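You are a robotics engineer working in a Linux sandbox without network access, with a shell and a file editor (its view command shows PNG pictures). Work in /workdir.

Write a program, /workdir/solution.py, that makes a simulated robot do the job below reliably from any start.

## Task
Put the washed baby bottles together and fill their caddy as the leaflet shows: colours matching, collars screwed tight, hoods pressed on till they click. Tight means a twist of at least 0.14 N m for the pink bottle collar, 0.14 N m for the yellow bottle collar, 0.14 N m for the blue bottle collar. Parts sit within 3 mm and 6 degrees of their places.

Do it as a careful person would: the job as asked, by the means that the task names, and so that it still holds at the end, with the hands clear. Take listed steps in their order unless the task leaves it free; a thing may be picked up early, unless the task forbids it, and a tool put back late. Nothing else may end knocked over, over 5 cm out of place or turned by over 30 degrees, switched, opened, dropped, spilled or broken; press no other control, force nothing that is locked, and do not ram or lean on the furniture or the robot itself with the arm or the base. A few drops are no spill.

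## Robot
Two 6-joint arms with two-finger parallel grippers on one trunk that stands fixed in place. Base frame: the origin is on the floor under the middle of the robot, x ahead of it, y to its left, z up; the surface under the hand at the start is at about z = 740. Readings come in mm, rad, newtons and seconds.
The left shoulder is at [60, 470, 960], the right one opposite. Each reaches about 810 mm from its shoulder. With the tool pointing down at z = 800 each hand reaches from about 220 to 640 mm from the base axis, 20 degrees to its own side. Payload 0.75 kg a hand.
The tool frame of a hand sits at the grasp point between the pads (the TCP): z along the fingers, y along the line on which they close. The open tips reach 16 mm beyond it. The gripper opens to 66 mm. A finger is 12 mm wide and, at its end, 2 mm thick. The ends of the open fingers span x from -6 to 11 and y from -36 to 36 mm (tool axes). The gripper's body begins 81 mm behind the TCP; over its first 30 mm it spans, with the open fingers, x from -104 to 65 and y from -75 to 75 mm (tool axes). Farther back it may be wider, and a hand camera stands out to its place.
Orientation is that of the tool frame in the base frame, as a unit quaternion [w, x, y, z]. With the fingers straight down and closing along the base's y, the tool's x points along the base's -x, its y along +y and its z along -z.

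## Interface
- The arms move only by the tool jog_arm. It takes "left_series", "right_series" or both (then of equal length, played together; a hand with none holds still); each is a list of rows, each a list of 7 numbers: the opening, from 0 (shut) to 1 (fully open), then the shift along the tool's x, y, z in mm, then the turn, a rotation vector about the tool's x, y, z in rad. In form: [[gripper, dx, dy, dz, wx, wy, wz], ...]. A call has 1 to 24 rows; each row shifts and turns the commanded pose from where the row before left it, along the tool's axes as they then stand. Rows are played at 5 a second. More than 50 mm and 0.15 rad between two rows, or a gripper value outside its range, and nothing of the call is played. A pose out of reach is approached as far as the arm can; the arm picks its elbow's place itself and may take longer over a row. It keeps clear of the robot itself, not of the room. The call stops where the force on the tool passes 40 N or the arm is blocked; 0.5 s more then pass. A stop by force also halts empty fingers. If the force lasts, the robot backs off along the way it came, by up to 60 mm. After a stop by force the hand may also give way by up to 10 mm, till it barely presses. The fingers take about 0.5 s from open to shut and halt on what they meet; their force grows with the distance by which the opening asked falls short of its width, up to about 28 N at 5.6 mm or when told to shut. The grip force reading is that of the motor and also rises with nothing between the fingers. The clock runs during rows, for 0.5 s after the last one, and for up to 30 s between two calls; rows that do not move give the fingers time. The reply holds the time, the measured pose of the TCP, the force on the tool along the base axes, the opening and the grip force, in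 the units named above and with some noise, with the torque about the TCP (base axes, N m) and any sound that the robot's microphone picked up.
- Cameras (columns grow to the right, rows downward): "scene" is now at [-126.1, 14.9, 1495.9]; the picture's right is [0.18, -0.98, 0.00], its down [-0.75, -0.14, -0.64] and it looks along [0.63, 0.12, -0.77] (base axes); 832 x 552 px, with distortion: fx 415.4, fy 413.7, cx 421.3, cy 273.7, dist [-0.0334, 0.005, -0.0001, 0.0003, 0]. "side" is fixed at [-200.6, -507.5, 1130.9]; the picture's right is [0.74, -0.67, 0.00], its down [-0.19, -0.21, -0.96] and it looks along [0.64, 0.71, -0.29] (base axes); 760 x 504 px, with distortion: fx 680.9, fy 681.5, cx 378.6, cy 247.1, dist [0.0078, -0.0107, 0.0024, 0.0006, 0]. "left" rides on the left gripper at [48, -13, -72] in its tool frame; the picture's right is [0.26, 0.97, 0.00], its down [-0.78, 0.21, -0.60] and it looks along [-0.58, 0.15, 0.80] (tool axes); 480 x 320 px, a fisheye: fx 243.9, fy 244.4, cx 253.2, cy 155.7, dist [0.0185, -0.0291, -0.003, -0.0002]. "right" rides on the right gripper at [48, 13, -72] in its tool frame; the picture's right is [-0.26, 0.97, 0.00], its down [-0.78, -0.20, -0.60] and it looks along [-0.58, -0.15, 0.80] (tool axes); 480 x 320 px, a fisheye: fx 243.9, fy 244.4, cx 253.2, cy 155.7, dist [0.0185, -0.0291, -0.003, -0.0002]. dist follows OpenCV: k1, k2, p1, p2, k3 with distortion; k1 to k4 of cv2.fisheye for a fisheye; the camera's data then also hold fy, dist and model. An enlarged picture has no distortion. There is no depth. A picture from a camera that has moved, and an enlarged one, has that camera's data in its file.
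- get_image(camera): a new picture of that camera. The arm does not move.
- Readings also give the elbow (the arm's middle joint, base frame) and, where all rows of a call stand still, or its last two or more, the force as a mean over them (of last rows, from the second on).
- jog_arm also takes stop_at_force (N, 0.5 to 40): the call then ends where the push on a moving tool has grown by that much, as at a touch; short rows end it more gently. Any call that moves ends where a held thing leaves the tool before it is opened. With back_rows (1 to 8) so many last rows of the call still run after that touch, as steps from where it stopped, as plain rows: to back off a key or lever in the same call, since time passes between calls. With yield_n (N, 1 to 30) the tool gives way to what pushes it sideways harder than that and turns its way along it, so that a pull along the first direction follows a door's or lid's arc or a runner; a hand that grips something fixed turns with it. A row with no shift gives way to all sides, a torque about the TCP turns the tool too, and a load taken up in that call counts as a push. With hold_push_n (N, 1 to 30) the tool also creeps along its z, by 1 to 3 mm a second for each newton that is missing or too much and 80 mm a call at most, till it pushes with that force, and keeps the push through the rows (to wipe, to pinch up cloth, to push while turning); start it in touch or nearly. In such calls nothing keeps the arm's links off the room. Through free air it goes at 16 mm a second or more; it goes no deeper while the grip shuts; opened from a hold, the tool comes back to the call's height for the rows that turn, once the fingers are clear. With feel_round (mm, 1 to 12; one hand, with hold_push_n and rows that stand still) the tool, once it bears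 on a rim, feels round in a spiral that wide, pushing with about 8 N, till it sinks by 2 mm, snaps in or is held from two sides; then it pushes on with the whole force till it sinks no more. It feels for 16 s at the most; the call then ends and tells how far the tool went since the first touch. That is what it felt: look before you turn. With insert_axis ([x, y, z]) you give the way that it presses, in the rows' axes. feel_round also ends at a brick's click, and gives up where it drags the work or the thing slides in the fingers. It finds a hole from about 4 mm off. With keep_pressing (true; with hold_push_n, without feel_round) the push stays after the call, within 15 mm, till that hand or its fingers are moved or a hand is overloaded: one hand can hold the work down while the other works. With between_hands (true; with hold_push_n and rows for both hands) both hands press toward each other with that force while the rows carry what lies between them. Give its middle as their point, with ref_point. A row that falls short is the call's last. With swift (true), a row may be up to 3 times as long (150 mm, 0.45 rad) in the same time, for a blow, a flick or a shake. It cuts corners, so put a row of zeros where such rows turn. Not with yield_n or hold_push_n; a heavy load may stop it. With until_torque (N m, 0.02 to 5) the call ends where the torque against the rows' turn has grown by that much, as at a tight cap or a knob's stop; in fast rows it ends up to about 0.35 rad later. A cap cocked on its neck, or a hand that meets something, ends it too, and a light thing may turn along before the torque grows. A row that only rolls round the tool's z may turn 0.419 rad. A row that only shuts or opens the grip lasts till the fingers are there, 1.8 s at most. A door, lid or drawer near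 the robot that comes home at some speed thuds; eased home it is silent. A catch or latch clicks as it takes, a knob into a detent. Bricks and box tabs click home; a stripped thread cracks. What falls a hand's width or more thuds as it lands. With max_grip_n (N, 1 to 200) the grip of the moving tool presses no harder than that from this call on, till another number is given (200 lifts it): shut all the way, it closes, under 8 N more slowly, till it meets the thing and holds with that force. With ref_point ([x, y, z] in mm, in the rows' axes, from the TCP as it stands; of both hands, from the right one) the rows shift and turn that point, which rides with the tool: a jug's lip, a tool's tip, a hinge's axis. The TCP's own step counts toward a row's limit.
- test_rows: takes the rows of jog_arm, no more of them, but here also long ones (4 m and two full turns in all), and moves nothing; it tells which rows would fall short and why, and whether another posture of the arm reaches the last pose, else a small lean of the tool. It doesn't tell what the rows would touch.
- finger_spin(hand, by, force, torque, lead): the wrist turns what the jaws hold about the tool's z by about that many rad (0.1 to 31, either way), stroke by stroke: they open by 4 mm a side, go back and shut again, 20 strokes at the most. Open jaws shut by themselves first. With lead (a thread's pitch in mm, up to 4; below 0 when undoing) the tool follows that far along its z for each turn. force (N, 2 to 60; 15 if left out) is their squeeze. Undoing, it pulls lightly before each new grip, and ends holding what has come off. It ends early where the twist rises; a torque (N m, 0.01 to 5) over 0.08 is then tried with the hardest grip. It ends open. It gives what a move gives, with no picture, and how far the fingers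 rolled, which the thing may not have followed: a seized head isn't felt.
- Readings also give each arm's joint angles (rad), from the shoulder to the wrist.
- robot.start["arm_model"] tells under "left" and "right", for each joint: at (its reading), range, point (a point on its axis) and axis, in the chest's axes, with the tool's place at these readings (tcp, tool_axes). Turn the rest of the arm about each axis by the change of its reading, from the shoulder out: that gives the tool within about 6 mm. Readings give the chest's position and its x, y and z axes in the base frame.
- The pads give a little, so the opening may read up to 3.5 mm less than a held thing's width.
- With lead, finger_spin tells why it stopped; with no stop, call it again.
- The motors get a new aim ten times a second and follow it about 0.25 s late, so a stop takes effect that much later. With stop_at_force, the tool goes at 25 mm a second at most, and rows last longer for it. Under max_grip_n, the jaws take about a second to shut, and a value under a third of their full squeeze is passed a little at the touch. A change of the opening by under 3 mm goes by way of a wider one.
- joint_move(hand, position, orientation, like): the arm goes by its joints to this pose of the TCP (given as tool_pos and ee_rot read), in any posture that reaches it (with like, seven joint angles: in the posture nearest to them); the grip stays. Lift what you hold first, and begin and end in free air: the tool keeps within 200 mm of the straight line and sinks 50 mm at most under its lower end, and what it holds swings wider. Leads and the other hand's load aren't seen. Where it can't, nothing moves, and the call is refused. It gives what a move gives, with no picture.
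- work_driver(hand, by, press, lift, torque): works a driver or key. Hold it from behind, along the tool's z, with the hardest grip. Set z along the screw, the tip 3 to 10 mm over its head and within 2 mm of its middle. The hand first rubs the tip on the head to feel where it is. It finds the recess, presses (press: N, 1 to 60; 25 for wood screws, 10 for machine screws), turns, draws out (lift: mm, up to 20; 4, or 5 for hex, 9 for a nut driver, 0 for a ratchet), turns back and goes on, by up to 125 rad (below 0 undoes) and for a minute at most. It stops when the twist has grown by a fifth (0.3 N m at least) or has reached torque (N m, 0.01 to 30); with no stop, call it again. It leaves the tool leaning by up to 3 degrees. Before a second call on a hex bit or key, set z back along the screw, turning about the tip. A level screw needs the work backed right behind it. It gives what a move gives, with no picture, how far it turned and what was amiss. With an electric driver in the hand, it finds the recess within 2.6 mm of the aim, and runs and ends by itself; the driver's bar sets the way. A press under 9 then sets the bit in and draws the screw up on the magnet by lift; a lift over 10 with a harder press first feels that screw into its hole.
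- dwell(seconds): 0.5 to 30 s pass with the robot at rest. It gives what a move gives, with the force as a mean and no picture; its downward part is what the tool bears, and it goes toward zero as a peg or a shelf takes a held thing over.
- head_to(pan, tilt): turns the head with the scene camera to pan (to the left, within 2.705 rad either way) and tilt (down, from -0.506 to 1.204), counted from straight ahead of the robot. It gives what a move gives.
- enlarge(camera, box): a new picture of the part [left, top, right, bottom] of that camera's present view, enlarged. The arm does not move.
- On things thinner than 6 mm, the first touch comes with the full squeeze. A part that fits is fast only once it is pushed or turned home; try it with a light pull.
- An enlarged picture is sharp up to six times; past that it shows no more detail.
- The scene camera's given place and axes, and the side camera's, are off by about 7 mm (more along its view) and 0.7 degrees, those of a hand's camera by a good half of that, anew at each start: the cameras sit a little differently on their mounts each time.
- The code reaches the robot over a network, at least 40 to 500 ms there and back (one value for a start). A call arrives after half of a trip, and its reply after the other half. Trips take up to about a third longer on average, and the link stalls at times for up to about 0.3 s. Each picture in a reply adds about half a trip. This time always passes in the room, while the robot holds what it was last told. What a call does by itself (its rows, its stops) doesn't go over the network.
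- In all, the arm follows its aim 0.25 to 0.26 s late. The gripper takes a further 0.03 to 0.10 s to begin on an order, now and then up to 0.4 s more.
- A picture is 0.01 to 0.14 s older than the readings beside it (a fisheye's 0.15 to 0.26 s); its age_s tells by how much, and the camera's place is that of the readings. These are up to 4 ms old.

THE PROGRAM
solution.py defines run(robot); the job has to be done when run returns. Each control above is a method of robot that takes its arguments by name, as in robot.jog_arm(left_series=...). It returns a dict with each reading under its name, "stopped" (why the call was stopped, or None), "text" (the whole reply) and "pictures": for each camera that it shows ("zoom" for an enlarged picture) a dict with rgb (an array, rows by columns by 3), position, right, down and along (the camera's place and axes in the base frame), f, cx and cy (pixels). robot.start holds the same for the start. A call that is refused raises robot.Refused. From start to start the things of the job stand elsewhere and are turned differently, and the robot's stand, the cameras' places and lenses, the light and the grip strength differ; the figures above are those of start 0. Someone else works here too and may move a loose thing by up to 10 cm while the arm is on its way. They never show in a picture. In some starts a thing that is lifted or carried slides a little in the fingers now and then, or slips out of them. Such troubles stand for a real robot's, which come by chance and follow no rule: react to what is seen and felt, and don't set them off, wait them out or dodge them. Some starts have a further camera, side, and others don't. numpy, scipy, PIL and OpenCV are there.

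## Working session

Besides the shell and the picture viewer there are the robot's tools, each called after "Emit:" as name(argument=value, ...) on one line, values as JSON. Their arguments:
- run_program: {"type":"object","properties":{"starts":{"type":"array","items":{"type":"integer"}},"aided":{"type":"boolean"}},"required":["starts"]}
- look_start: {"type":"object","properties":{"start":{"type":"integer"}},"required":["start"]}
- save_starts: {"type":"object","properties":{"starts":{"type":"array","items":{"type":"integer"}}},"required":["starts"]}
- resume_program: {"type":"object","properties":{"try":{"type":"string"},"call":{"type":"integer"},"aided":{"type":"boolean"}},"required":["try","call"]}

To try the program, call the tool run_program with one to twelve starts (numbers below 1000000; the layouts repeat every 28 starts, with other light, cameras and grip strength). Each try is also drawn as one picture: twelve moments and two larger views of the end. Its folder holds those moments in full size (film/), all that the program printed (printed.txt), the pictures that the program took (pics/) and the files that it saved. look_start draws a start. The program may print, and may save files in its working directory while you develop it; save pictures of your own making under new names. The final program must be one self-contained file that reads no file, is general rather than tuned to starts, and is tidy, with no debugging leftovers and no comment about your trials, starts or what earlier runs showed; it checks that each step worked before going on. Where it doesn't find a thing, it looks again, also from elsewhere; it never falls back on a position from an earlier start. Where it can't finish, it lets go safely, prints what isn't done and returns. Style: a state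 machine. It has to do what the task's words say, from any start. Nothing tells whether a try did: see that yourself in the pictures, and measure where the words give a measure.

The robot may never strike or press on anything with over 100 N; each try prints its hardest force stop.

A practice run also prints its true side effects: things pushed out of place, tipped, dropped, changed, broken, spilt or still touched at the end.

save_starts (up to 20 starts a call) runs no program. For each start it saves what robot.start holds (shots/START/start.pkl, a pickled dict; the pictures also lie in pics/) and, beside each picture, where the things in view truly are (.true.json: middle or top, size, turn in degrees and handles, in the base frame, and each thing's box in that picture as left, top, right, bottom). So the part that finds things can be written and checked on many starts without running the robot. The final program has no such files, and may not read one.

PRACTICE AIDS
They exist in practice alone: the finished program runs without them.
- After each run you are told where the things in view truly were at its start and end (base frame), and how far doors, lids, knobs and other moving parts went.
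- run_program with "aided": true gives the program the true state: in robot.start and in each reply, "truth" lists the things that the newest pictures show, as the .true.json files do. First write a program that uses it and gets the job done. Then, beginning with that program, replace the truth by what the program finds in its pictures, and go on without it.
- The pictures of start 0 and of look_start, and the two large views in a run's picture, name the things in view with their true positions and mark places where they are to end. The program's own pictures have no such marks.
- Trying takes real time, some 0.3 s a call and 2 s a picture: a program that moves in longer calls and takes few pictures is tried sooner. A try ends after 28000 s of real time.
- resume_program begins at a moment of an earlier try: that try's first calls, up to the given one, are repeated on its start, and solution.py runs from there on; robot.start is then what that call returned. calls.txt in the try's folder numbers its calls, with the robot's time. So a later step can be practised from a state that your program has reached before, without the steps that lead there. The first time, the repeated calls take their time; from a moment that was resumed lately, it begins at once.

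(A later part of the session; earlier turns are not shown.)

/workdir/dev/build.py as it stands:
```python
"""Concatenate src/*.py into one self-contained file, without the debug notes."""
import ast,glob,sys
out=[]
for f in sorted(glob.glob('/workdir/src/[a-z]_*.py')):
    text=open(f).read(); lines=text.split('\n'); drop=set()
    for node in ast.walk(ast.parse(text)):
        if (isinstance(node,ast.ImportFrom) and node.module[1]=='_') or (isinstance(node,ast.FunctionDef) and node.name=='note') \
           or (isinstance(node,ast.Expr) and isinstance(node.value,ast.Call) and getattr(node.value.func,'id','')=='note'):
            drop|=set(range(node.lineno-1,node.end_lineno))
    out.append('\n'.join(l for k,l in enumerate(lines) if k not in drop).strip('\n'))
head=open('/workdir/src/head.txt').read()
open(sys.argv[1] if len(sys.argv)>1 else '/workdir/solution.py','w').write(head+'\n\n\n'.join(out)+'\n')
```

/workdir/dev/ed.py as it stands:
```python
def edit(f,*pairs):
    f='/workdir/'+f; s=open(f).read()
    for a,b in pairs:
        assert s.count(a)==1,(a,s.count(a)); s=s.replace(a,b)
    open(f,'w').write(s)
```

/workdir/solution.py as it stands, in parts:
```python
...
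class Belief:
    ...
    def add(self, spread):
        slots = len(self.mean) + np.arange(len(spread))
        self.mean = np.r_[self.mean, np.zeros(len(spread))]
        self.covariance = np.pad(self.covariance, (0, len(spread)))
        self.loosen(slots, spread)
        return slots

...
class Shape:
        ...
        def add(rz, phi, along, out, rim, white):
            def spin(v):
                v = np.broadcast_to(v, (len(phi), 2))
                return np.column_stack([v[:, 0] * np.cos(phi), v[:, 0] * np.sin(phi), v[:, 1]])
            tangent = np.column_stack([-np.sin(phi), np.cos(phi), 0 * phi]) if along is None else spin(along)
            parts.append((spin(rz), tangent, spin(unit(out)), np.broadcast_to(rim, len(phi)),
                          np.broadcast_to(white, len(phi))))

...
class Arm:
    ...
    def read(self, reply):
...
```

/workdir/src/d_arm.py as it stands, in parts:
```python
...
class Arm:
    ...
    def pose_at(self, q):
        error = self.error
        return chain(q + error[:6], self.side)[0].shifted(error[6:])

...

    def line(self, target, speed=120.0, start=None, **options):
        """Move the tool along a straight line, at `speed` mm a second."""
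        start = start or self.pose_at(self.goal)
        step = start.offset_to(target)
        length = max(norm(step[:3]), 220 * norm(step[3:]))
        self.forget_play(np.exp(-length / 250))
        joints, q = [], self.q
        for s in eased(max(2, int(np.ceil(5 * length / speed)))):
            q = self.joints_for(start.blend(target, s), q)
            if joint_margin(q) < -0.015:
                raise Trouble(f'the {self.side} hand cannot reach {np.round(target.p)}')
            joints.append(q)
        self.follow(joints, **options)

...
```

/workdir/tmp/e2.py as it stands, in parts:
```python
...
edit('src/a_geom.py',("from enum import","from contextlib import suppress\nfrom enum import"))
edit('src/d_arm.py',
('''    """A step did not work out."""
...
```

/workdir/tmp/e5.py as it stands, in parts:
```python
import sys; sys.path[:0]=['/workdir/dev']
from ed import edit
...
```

```bash
cd /workdir && cat src/head.txt && cat src/b_vision.py
```

```text
"""Puts three baby bottles together in their caddy, and stands the brush in its tube.

The parts are found by laying models of them over the pictures. The same fits tell how far the arms and cameras are
from where they are read, so each look on the way makes the next move truer. The class Job, at the end, is the state
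machine that goes through the leaflet's steps. Lengths are in mm, angles in rad unless named otherwise.
"""
from a_geom import *


# ---------------------------------------------------------------- estimation

class Belief:
    """One joint Gaussian over all unknowns: errors of arms and cameras, and the places of things."""

    def __init__(self):
        self.mean, self.covariance = np.zeros(0), np.zeros((0, 0))

    def add(self, spread):
        slots = len(self.mean) + np.arange(len(spread))
        self.mean = np.r_[self.mean, np.zeros(len(spread))]
        self.covariance = np.pad(self.covariance, (0, len(spread)))
        self.loosen(slots, spread)
        return slots

    def loosen(self, slots, spread):
        self.covariance[slots, slots] += np.square(spread)

    def fade(self, slots, keep, spread):
        """Keep only a share of what is known about some unknowns; the rest is drawn anew."""
        self.mean[slots] *= keep
        self.covariance[slots] *= keep
        self.covariance[:, slots] *= keep
        self.loosen(slots, np.sqrt(1 - keep ** 2) * spread)

    def save(self):
        return self.mean.copy(), self.covariance.copy()

    def restore(self, saved):
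        self.mean, self.covariance = saved[0].copy(), saved[1].copy()

    def correct(self, prior, rows, gaps, weights, width):
        """Start from a saved prior and close the gaps, with little heed to those well beyond `width`."""
        mean, covariance = prior
        used = np.flatnonzero(np.abs(rows).max(0) > 1e-7)
        J, P = rows[:, used], covariance[:, used]
        gaps = gaps + J @ (self.mean - mean)[used]
        for share in (1.0, 0.6, 0.4, 0.3, 0.3):
            rest = gaps - J @ (self.mean - mean)[used]
            weight = weights / (1 + (rest / (share * width)) ** 2) ** 2
            A = J.T @ (weight[:, None] * J)
            gain = P @ np.linalg.inv(np.eye(len(used)) + A @ P[used])
            self.mean = mean + gain @ (J.T @ (weight * gaps))
        covariance = covariance - gain @ A @ P.T
        self.covariance = (covariance + covariance.T) / 2
        return gaps - J @ (self.mean - mean)[used]


def spreads(shift, tilt):
    """Six spreads from those of a shift in mm and of a turn in degrees."""
    return np.r_[np.broadcast_to(shift, 3), np.radians(np.broadcast_to(tilt, 3))]


class Frame:
    """A pose that rides on a parent frame; if it has slots in a belief, it is off by those six unknowns."""

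    def __init__(self, rest, parent=None, belief=None, slots=None):
        self.rest, self.parent, self.belief, self.slots = rest, parent, belief, slots

    @property
    def local(self):
        return self.rest if self.belief is None else self.rest.nudged(self.belief.mean[self.slots])

    @property
    def pose(self):
        return self.local if self.parent is None else self.parent.pose @ self.local

    def twists(self, belief):
        """How the frame moves with each unknown: velocity at the base origin, and turn."""
        twists = np.zeros((6, len(belief.mean))) if self.parent is None else self.parent.twists(belief)
        if self.belief is belief:
            axes = np.eye(3) if self.parent is None else self.parent.pose.R
            twists[:3, self.slots] += np.hstack([axes, np.cross(self.pose.p, axes.T).T])
            twists[3:, self.slots[3:]] += axes
        return twists


# ------------------------------------------------------------------ pictures

# Hue in degrees, its half width, and the least chroma of each paint in a balanced picture.
PAINTS = {'pink': (-2, 38, 0.12), 'orange': (68, 30, 0.33), 'yellow': (76, 30, 0.36),
          'green': (178, 32, 0.24), 'blue': (232, 34, 0.17)}
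TABLE_COLOUR = np.array([0.9, 1.0, 0.86])


def ramp(value, low, high):
    return np.clip((value - low) / (high - low), 0, 1)


def paint_share(rgb, paint):
    """How much each colour looks like a paint, from 0 to 1."""
    top = np.maximum(rgb.max(-1), 1)
    u = (rgb[..., 0] - rgb[..., 1]) / top
    v = ((rgb[..., 0] + rgb[..., 1]) / 2 - rgb[..., 2]) / top
    chroma = np.hypot(u, v)
    if paint == 'black':
        return ramp(top, 115, 80) * ramp(chroma * top, 30, 18)
    if paint == 'white':
        return ramp(top, 90, 150) * ramp(np.hypot(u - 0.01, v), 0.13, 0.06)
    hue, width, least = PAINTS[paint]
    off = np.abs((np.degrees(np.arctan2(v, u)) - hue + 180) % 360 - 180)
    return ramp(off, width * 1.3, width * 0.8) * ramp(chroma, least * 0.6, least * 1.2) * ramp(top, 30, 55)


def table_gains(rgb):
    """Channel gains that give the table, the greenest large area, its usual colour."""
    px = rgb[::3, ::3].reshape(-1, 3).astype(float)
    px = px[(px.max(1) > 70) & (px.max(1) < 245)]
    green = 1 - (0.7 * px[:, 0] + 0.3 * px[:, 2]) / np.maximum(px[:, 1], 1)
    table = px[(green > 0.045) & (green < 0.25) & (px[:, 2] < 1.04 * px[:, 1])]
    if len(table) < 0.05 * rgb.size / 27:
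        return None
    return TABLE_COLOUR / np.median(table / table[:, 1:2], axis=0)


def given_pose(picture):
    axes = np.column_stack([picture['right'], picture['down'], picture['along']])
    return Pose(Rotation.from_matrix(axes).as_matrix(), picture['position'])


class View:
    """A picture with its lens and the pose of its camera."""

    def __init__(self, picture, frame, gains=1.0):
        raw = picture['rgb'].astype(np.float32)
        clipped, balanced = ramp(raw, 246, 253), raw * np.float32(gains)
        self.rgb = balanced + clipped * (balanced.max(-1, keepdims=True) - balanced)
        self.glare, self.blank = clipped.max(-1), clipped.min(-1)
        self.size = np.array(self.rgb.shape[1::-1])
        self.frame = frame
        self.focal = np.array([picture['f'], picture.get('fy', picture['f'])])
        self.centre = np.array([picture['cx'], picture['cy']])
        self.model = picture.get('model')
        self.dist = np.array(picture.get('dist', np.zeros(5)), float)
        self.blockers = []
        self.shares = {}

    @property
    def eye(self):
        return self.frame.pose.p

    def project(self, points):
        q = self.frame.pose.inv()(np.atleast_2d(points))
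        k = self.dist
        if self.model == 'fisheye':
            r = np.maximum(np.hypot(q[:, 0], q[:, 1]), 1e-9)
            a = np.minimum(np.arctan2(r, q[:, 2]), 1.45)
            xy = q[:, :2] * (a * np.polyval([k[3], k[2], k[1], k[0], 1], a * a) / r)[:, None]
        else:
            x, y = np.clip(q[:, :2] / np.maximum(q[:, 2:], 1e-3), -3, 3).T
            r2 = x * x + y * y
            g = np.polyval([k[4], k[1], k[0], 1], r2)
            xy = np.column_stack([x * g + 2 * k[2] * x * y + k[3] * (r2 + 2 * x * x),
                                  y * g + 2 * k[3] * x * y + k[2] * (r2 + 2 * y * y)])
        return xy * self.focal + self.centre

    def rays(self, pixels):
        xy = ((np.atleast_2d(pixels) - self.centre) / self.focal).reshape(-1, 1, 2)
        undo = cv2.fisheye.undistortPoints if self.model == 'fisheye' else cv2.undistortPoints
        xy = undo(xy, np.eye(3), self.dist).reshape(-1, 2)
        return unit(np.column_stack([xy, np.ones(len(xy))])) @ self.frame.pose.R.T

    def on_level(self, pixels, z):
        d = self.rays(pixels)
        return self.eye + d * ((z - self.eye[2]) / np.minimum(d[:, 2], -1e-3))[:, None]

    def shows(self, pixels, margin=3):
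        inside = ((pixels >= margin) & (pixels <= self.size - 1 - margin)).all(1)
        if self.model == 'fisheye':
            inside &= np.linalg.norm(pixels - self.centre, axis=1) < 0.97 * self.focal[0]
        return inside

    def scale_at(self, point):
        """Pixels per mm."""
        return self.focal[0] / max(norm(point - self.eye), 1)

    def share(self, paint):
        if paint not in self.shares:
            self.shares[paint] = paint_share(cv2.GaussianBlur(self.rgb, (0, 0), 0.7), paint).astype(np.float32)
        return self.shares[paint]


def sample(image, pixels):
    return cv2.remap(image, pixels[..., 0].astype(np.float32), pixels[..., 1].astype(np.float32),
                     cv2.INTER_LINEAR, borderMode=cv2.BORDER_REPLICATE)


# -------------------------------------------------------------------- shapes

class Shape:
    """A solid of revolution about z. The profile (radius, height) runs with the material on its left."""

    def __init__(self, profile, white=(), unseen=()):
        self.profile = np.array(profile, float)
        self.edges = np.diff(self.profile, axis=0)
        self.normals = unit(np.column_stack([self.edges[:, 1], -self.edges[:, 0]]))
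        self.white = np.isin(np.arange(len(self.edges)), white)
        self.unseen = np.isin(np.arange(len(self.edges)), unseen)
        self.radius, self.height = self.profile.max(0)
        self.centre, self.bound = Z * self.height / 2, np.hypot(self.radius, self.height / 2)

    def blocks(self, start, direction, far=1e5):
        """Which rays meet the solid between their start and the distance `far`."""
        r0, z0 = self.profile[:-1].T
        dz = np.where(np.abs(self.edges[:, 1]) < 1e-3, 1e-3, self.edges[:, 1])
        slope = self.edges[:, 0] / dz
        a0, a1 = r0 + slope * (start[:, 2:] - z0), slope * direction[:, 2:]
        A = (direction[:, :2] ** 2).sum(1)[:, None] - a1 ** 2
        B = (start[:, :2] * direction[:, :2]).sum(1)[:, None] - a0 * a1
        disc = B * B - A * ((start[:, :2] ** 2).sum(1)[:, None] - a0 ** 2)
        hit = np.zeros(len(start), bool)
        for sign in (-1, 1):
            t = (sign * np.sqrt(np.maximum(disc, 0)) - B) / np.where(np.abs(A) < 1e-12, 1e-12, A)
            s = (start[:, 2:] + t * direction[:, 2:] - z0) / dz
            hit |= ((disc > 0) & (t > 0) & (t < np.reshape(far, (-1, 1))) & (s >= 0) & (s <= 1)).any(1)
        return hit

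    def contour(self, eye, step):
        """Visible edge points: places, tangents, outward directions, is-outline, is-white."""
        rho, facing = np.hypot(*eye[:2]), np.arctan2(eye[1], eye[0])
        parts = []

        def add(rz, phi, along, out, rim, white):
            def spin(v):
                v = np.broadcast_to(v, (len(phi), 2))
                return np.column_stack([v[:, 0] * np.cos(phi), v[:, 0] * np.sin(phi), v[:, 1]])
            tangent = np.column_stack([-np.sin(phi), np.cos(phi), 0 * phi]) if along is None else spin(along)
            parts.append((spin(rz), tangent, spin(unit(out)), np.broadcast_to(rim, len(phi)),
                          np.broadcast_to(white, len(phi))))

        for k, (corner, edge, n) in enumerate(zip(self.profile, self.edges, self.normals)):
            c = (n @ corner - n[1] * eye[2]) / max(n[0] * rho, 1e-9)
            if n[0] > 0.05 and abs(c) < 1 and not self.unseen[k]:
                count = max(1, int(norm(edge) / step))
                s = np.tile((np.arange(count) + 0.5) / count, 2)
                phi = facing + np.repeat([-1, 1], count) * np.arccos(c)
                add(corner + s[:, None] * edge, phi, unit(edge), n, True, self.white[k])
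            if k == 0 or (self.unseen[k] and self.unseen[k - 1]):
                continue
            phi = np.linspace(0, 2 * np.pi, max(8, int(2 * np.pi * corner[0] / step)), endpoint=False)
            toward = np.column_stack([rho * np.cos(phi - facing) - corner[0], 0 * phi + eye[2] - corner[1]])
            before, after = toward @ self.normals[k - 1] > 0, toward @ n > 0
            rim = before != after
            add(corner, phi[rim], None, n + self.normals[k - 1], True,
                np.where(after[rim], self.white[k], self.white[k - 1]))
            if self.white[k] != self.white[k - 1]:
                out = unit(edge) if self.white[k] else -unit(self.edges[k - 1])
                add(corner + 0.1 * n, phi[before & after], None, out + 0.5 * n, True, False)
            elif n @ self.normals[k - 1] < 0.8:
                add(corner, phi[before & after], None, n + self.normals[k - 1], False, self.white[k])
        point, tangent, out, rim, white = (np.concatenate(column) for column in zip(*parts))
        start = point + 0.1 * out
        direction = unit(eye - start)
        seen = ~self.blocks(start, direction)
        outline = rim & (~self.blocks(point + 0.4 * out, -direction) | (self.white.any() & ~white))
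        return point[seen], tangent[seen], out[seen], outline[seen], white[seen]


class Wedge:
    """A convex solid given by its corners, with some edges that show against the background."""

    def __init__(self, corners, edges=()):
        self.corners = np.array(corners, float)
        self.planes = ConvexHull(self.corners).equations
        self.edges = edges
        self.centre = self.corners.mean(0)
        self.radius = self.bound = np.linalg.norm(self.corners - self.centre, axis=1).max()

    def blocks(self, start, direction, far=1e5):
        gap = -(start @ self.planes[:, :3].T + self.planes[:, 3])
        rate = direction @ self.planes[:, :3].T
        t = gap / np.where(np.abs(rate) < 1e-9, 1e-9, rate)
        enter, leave = np.where(rate < 0, t, 0).max(1), np.where(rate >= 0, t, np.inf).min(1)
        return np.maximum(enter, 0) < np.minimum(leave, far)

    def contour(self, eye, step):
        point, tangent = [], []
        for a, b, share in self.edges:
            edge = self.corners[b] - self.corners[a]
            s = np.arange(0.6, norm(edge) * share - 0.6, step)
            point.append(self.corners[a] + s[:, None] * unit(edge))
            tangent.append(np.tile(unit(edge), (len(s), 1)))
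        point, tangent = np.concatenate(point), np.concatenate(tangent)
        out = unit(np.cross(tangent, point - eye))
        out *= np.sign(((point - self.corners.mean(0)) * out).sum(1))[:, None]
        return point, tangent, out, np.ones(len(point), bool), np.zeros(len(point), bool)


class Body:
    """A painted shape that rides on a frame."""

    def __init__(self, shape, paint, frame):
        self.shape, self.paint, self.frame = shape, paint, frame
        self.support = self.visible = self.blind = 0

    @property
    def pose(self):
        return self.frame.pose

    @property
    def middle(self):
        return self.pose(self.shape.centre)

    @property
    def match(self):
        """Share of the visible outline that was found in the pictures."""
        return self.support / max(self.visible, 8)

    @property
    def agreement(self):
        """The same, leaving out where there is no contrast to be had or something dark is in the way."""
        return self.support / max(self.visible - self.blind, 8)

    def distance(self, points):
        """How far points are from the cylinder round the body."""
        local = self.pose.inv()(points)
        out = np.hypot(local[:, 0], local[:, 1]) - self.shape.radius
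        over = np.maximum(local[:, 2] - self.shape.height, -local[:, 2])
        return np.hypot(np.maximum(out, 0), np.maximum(over, 0)) + np.minimum(np.maximum(out, over), 0)

    def hides(self, points, eye):
        back = self.pose.inv()
        start = back(points)
        way = back(eye) - start
        hidden = np.linalg.norm(np.cross(self.shape.centre - start, unit(way)), axis=1) < self.shape.bound
        if hidden.any():
            start, way = start[hidden], way[hidden]
            hidden[hidden] = self.shape.blocks(start, unit(way), np.linalg.norm(way, axis=1))
        return hidden


# ------------------------------------------------------------------- fitting

def visible_contour(view, body, others, spacing=3.0):
    """Edge points of a body that nothing known hides, with their pixels and outward normals."""
    pose, eye = body.pose, view.eye
    step = max(spacing / view.scale_at(body.middle), 0.5)
    point, tangent, out, outline, white = body.shape.contour(pose.inv()(eye), step)
    point, tangent, out = pose(point), tangent @ pose.R.T, out @ pose.R.T
    pixel = view.project(point)
    keep = view.shows(pixel)
    for other in (*others, *view.blockers):
        if other is not body and keep.any():
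            keep[keep] = ~other.hides(point[keep] + 0.3 * out[keep], eye)
    point, tangent, out, pixel = point[keep], tangent[keep], out[keep], pixel[keep]
    along = unit(view.project(point + 0.1 * tangent) - pixel)
    normal = np.column_stack([along[:, 1], -along[:, 0]])
    normal *= np.where(((view.project(point + 0.1 * out) - pixel) * normal).sum(1) < 0, -1, 1)[:, None]
    return point, pixel, normal, outline[keep], white[keep]


def find_edges(view, body, pixel, normal, outline, white, reach):
    """Distance along each normal to the likeliest edge, the trust in it, and whether both sides look alike."""
    pad = 7
    s = np.arange(-2 * reach - pad, 2 * reach + pad + 1) / 2
    line = pixel[:, None] + s[None, :, None] * normal[:, None]
    side = np.column_stack([-normal[:, 1], normal[:, 0]])[:, None]
    rgb = sum(sample(view.rgb, line + k * side) for k in (-1.2, 0, 1.2)) / 3
    n = len(s) - 2 * pad

    def beside(values, sign):
        return sum(values[:, pad + sign * k:pad + sign * k + n] for k in (3, 5, 7)) / 3

    def fitness_of(share):
        inner, outer = beside(share, -1), beside(share, 1)
        return np.where(outline[:, None], 0.25 * inner + 0.75 * np.maximum(inner - outer, 0),
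                        0.4 * np.maximum(inner, outer))

    own = paint_share(rgb, body.paint)
    fitness = fitness_of(own)
    if isinstance(body.shape, Shape):
        fitness = np.maximum(fitness, 0.25 * beside(sample(view.glare, line), -1))
        if body.shape.white.any():
            pale = paint_share(rgb, 'white')
            fitness = np.where(white[:, None], np.maximum(fitness_of(pale), 0.1),
                               np.maximum(fitness, 0.6 * fitness_of(pale)))
            own = np.where(white[:, None], pale, own)
    own = np.max([own, sample(view.blank, line), paint_share(rgb, 'black')], axis=0)
    alike = np.minimum(beside(own, -1), beside(own, 1))[:, n // 2] > 0.5
    slope = np.linalg.norm(rgb[:, pad + 2:pad + 2 + n] - rgb[:, pad - 2:pad - 2 + n], axis=2)
    score = slope * fitness
    s, rows = s[pad:-pad], np.arange(len(pixel))
    peak = np.pad((slope[:, 1:-1] >= slope[:, :-2]) & (slope[:, 1:-1] >= slope[:, 2:]), ((0, 0), (1, 1)))
    best = np.clip((np.sqrt(score) * peak * np.exp(-0.5 * (s / reach) ** 2)).argmax(1), 1, n - 2)
    a, b, c = slope[rows, best - 1], slope[rows, best], slope[rows, best + 1]
    distance = s[best] + 0.5 * np.clip(0.5 * (a - c) / np.minimum(a - 2 * b + c, -1e-6), -1, 1)
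    return distance, ramp(score[rows, best], 1.5, 14) * peak[rows, best], alike


def best_shift(view, bodies, reach, scenery=()):
    """The shift in the picture that best lays the bodies' outlines on their paints, and its merit."""
    stride = max(1, round(reach / 30))
    total, count = 0, 0
    offsets = np.arange(-reach, reach + 1, stride)
    for body in bodies:
        _, pixel, normal, outline, white = visible_contour(view, body, [*bodies, *scenery], 5)
        use = outline & ~white
        depth = np.clip(0.1 * body.shape.radius * view.scale_at(body.middle), 2, 5)
        share = np.pad(view.share(body.paint), reach + 8)
        for centre, way in zip(pixel[use], normal[use]):
            for sign, worth in ((1, 1.0), (-1, -0.8)):
                u, v = np.round(centre - sign * depth * way).astype(int) + 8
                total = total + worth * share[v:v + 2 * reach + 1:stride, u:u + 2 * reach + 1:stride]
        count += use.sum()
    if count < 6:
        return np.zeros(2), 0.0
    merit = total / count
    far = (offsets ** 2 + offsets[:, None] ** 2) / reach ** 2
    v, u = np.unravel_index((merit - 0.12 * far).argmax(), merit.shape)
    return np.array([offsets[u], offsets[v]], float), float(merit[v, u])


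def pixel_rows(belief, view, body, points, normals):
    """How far points of a body move along normals in the picture with each unknown."""
    pixel = view.project(points)
    pull = np.column_stack([((view.project(points + 0.01 * e) - pixel) * normals).sum(1) * 100 for e in (X, Y, Z)])
    return np.hstack([pull, np.cross(points, pull)]) @ (body.frame.twists(belief) - view.frame.twists(belief))


def align(belief, view, bodies, scenery=()):
    """Bring the bodies roughly onto their paints, first all together, then each by itself."""
    prior = belief.save()
    bodies = [b for b in bodies if view.shows(view.project(b.middle), -10)[0]]
    for together in (True, False):
        rows = [pixel_rows(belief, view, b, np.tile(b.middle, (2, 1)), np.eye(2)) for b in bodies]
        doubt = np.array([np.sqrt(np.linalg.eigvalsh(J @ belief.covariance @ J.T)[-1]) for J in rows])
        if not bodies or (np.median(doubt) < 8 if together else doubt.max() < 2):
            continue
        if together:
            shift, merit = best_shift(view, bodies, int(min(3 * np.median(doubt), 70)), scenery)
            found = [(np.mean(rows, axis=0), shift, merit)] if merit > 0.1 else []
        else:
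            found = [(J, *best_shift(view, [b], int(np.clip(3 * d + 3, 6, 70)), [*bodies, *scenery]))
                     for b, J, d in zip(bodies, rows, doubt)]
            found = [f for f in found if f[2] > 0.3]
        if found:
            rows, shifts, merits = zip(*found)
            belief.correct(prior, np.vstack(rows), np.concatenate(shifts), np.repeat(merits, 2) / 4,
                           500 if together else max(4 * doubt.max(), 20))
    return prior


def fit(belief, views, bodies, reaches=(6, 4, 3, 2, 2), scenery=(), prior=None):
    """Correct the belief till the bodies' edges lie on those in the pictures."""
    prior = prior or belief.save()
    for reach in reaches:
        found = []
        for view in views:
            for index, body in enumerate(bodies):
                contour = visible_contour(view, body, [*bodies, *scenery])
                use = contour[3] | (reach <= 3)
                if not use.any():
                    continue
                point, pixel, normal, outline, white = (v[use] for v in contour)
                gap, trust, alike = find_edges(view, body, pixel, normal, outline, white, reach)
                weight = trust * min(1, 60 / max(trust.sum(), 1)) / (1 + reach / 4) ** 2
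                found.append((pixel_rows(belief, view, body, point, normal), gap, weight,
                              np.where(outline, index, -1), trust > 0.15, alike))
        if not found:
            break
        rows, gap, weight, owner, trusted, alike = (np.concatenate(v) for v in zip(*found))
        close = trusted & (np.abs(belief.correct(prior, rows, gap, weight, reach)) < 1.2)
        for index, body in enumerate(bodies):
            mine = owner == index
            body.visible, body.support, body.blind = mine.sum(), (mine & close).sum(), (mine & alike & ~close).sum()
```

```bash
cd /workdir && python3 - <<'EOF'
import ast,re,collections
src=open('solution.py').read(); tree=ast.parse(src)
words=collections.Counter(re.findall(r'[A-Za-z_]\w*',src))
names=set()
for n in ast.walk(tree):
    if isinstance(n,(ast.FunctionDef,ast.ClassDef)): names.add(n.name)
    if isinstance(n,ast.Name) and isinstance(n.ctx,ast.Store): names.add(n.id)
    if isinstance(n,ast.Attribute) and isinstance(n.ctx,ast.Store): names.add(n.attr)
    if isinstance(n,ast.alias): names.add(n.asname or n.name)
print('used once:',[n for n in names if words[n]<2])
for f in ast.walk(tree):
    if isinstance(f,ast.FunctionDef):
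        loads={n.id for n in ast.walk(f) if isinstance(n,ast.Name) and isinstance(n.ctx,ast.Load)}
        stores={n.id for n in ast.walk(f) if isinstance(n,ast.Name) and isinstance(n.ctx,ast.Store)}|{a.arg for a in f.args.args}
        un=[s for s in stores-loads if s not in('_','self')]
        if un: print(f.name,un)
EOF
```

```text
used once: ['check', 'carry', 'turn_over', '__str__', 'inspect', 'hand_across', '__call__', 'press', 'screw', 'give_up', 'prepare', 'recover', 'choose', 'tighten', 'hand_back', '__matmul__', 'release', 'ferry', 'find']
```

```bash
cd /workdir && cat > tmp/e6.py <<'EOF'
import sys; sys.path[:0]=['/workdir/dev']
from ed import edit
edit('src/d_arm.py',("def line(self, target, speed=120.0, start=None, **options):","def line(self, target, speed=120.0, **options):"),
("start = start or self.pose_at(self.goal)","start = self.pose_at(self.goal)"))
EOF
python3 tmp/e6.py && python3 dev/build.py && awk 'length>120' solution.py; grep -cE "note\(" solution.py; cp solution.py tmp/solution_048.py; rm -rf tmp/src_v5; cp -r src tmp/src_v5; head -16 solution.py
```

```text
0
"""Puts three baby bottles together in their caddy, and stands the brush in its tube.

The parts are found by laying models of them over the pictures. The same fits tell how far the arms and cameras are
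from where they are read, so each look on the way makes the next move truer. The class Job, at the end, is the state
machine that goes through the leaflet's steps. Lengths are in mm, angles in rad unless named otherwise.
"""
import time
from collections import namedtuple
from contextlib import suppress
from enum import Enum, auto
from functools import lru_cache

import cv2
import numpy as np
from scipy.spatial import ConvexHull
from scipy.spatial.transform import Rotation
```

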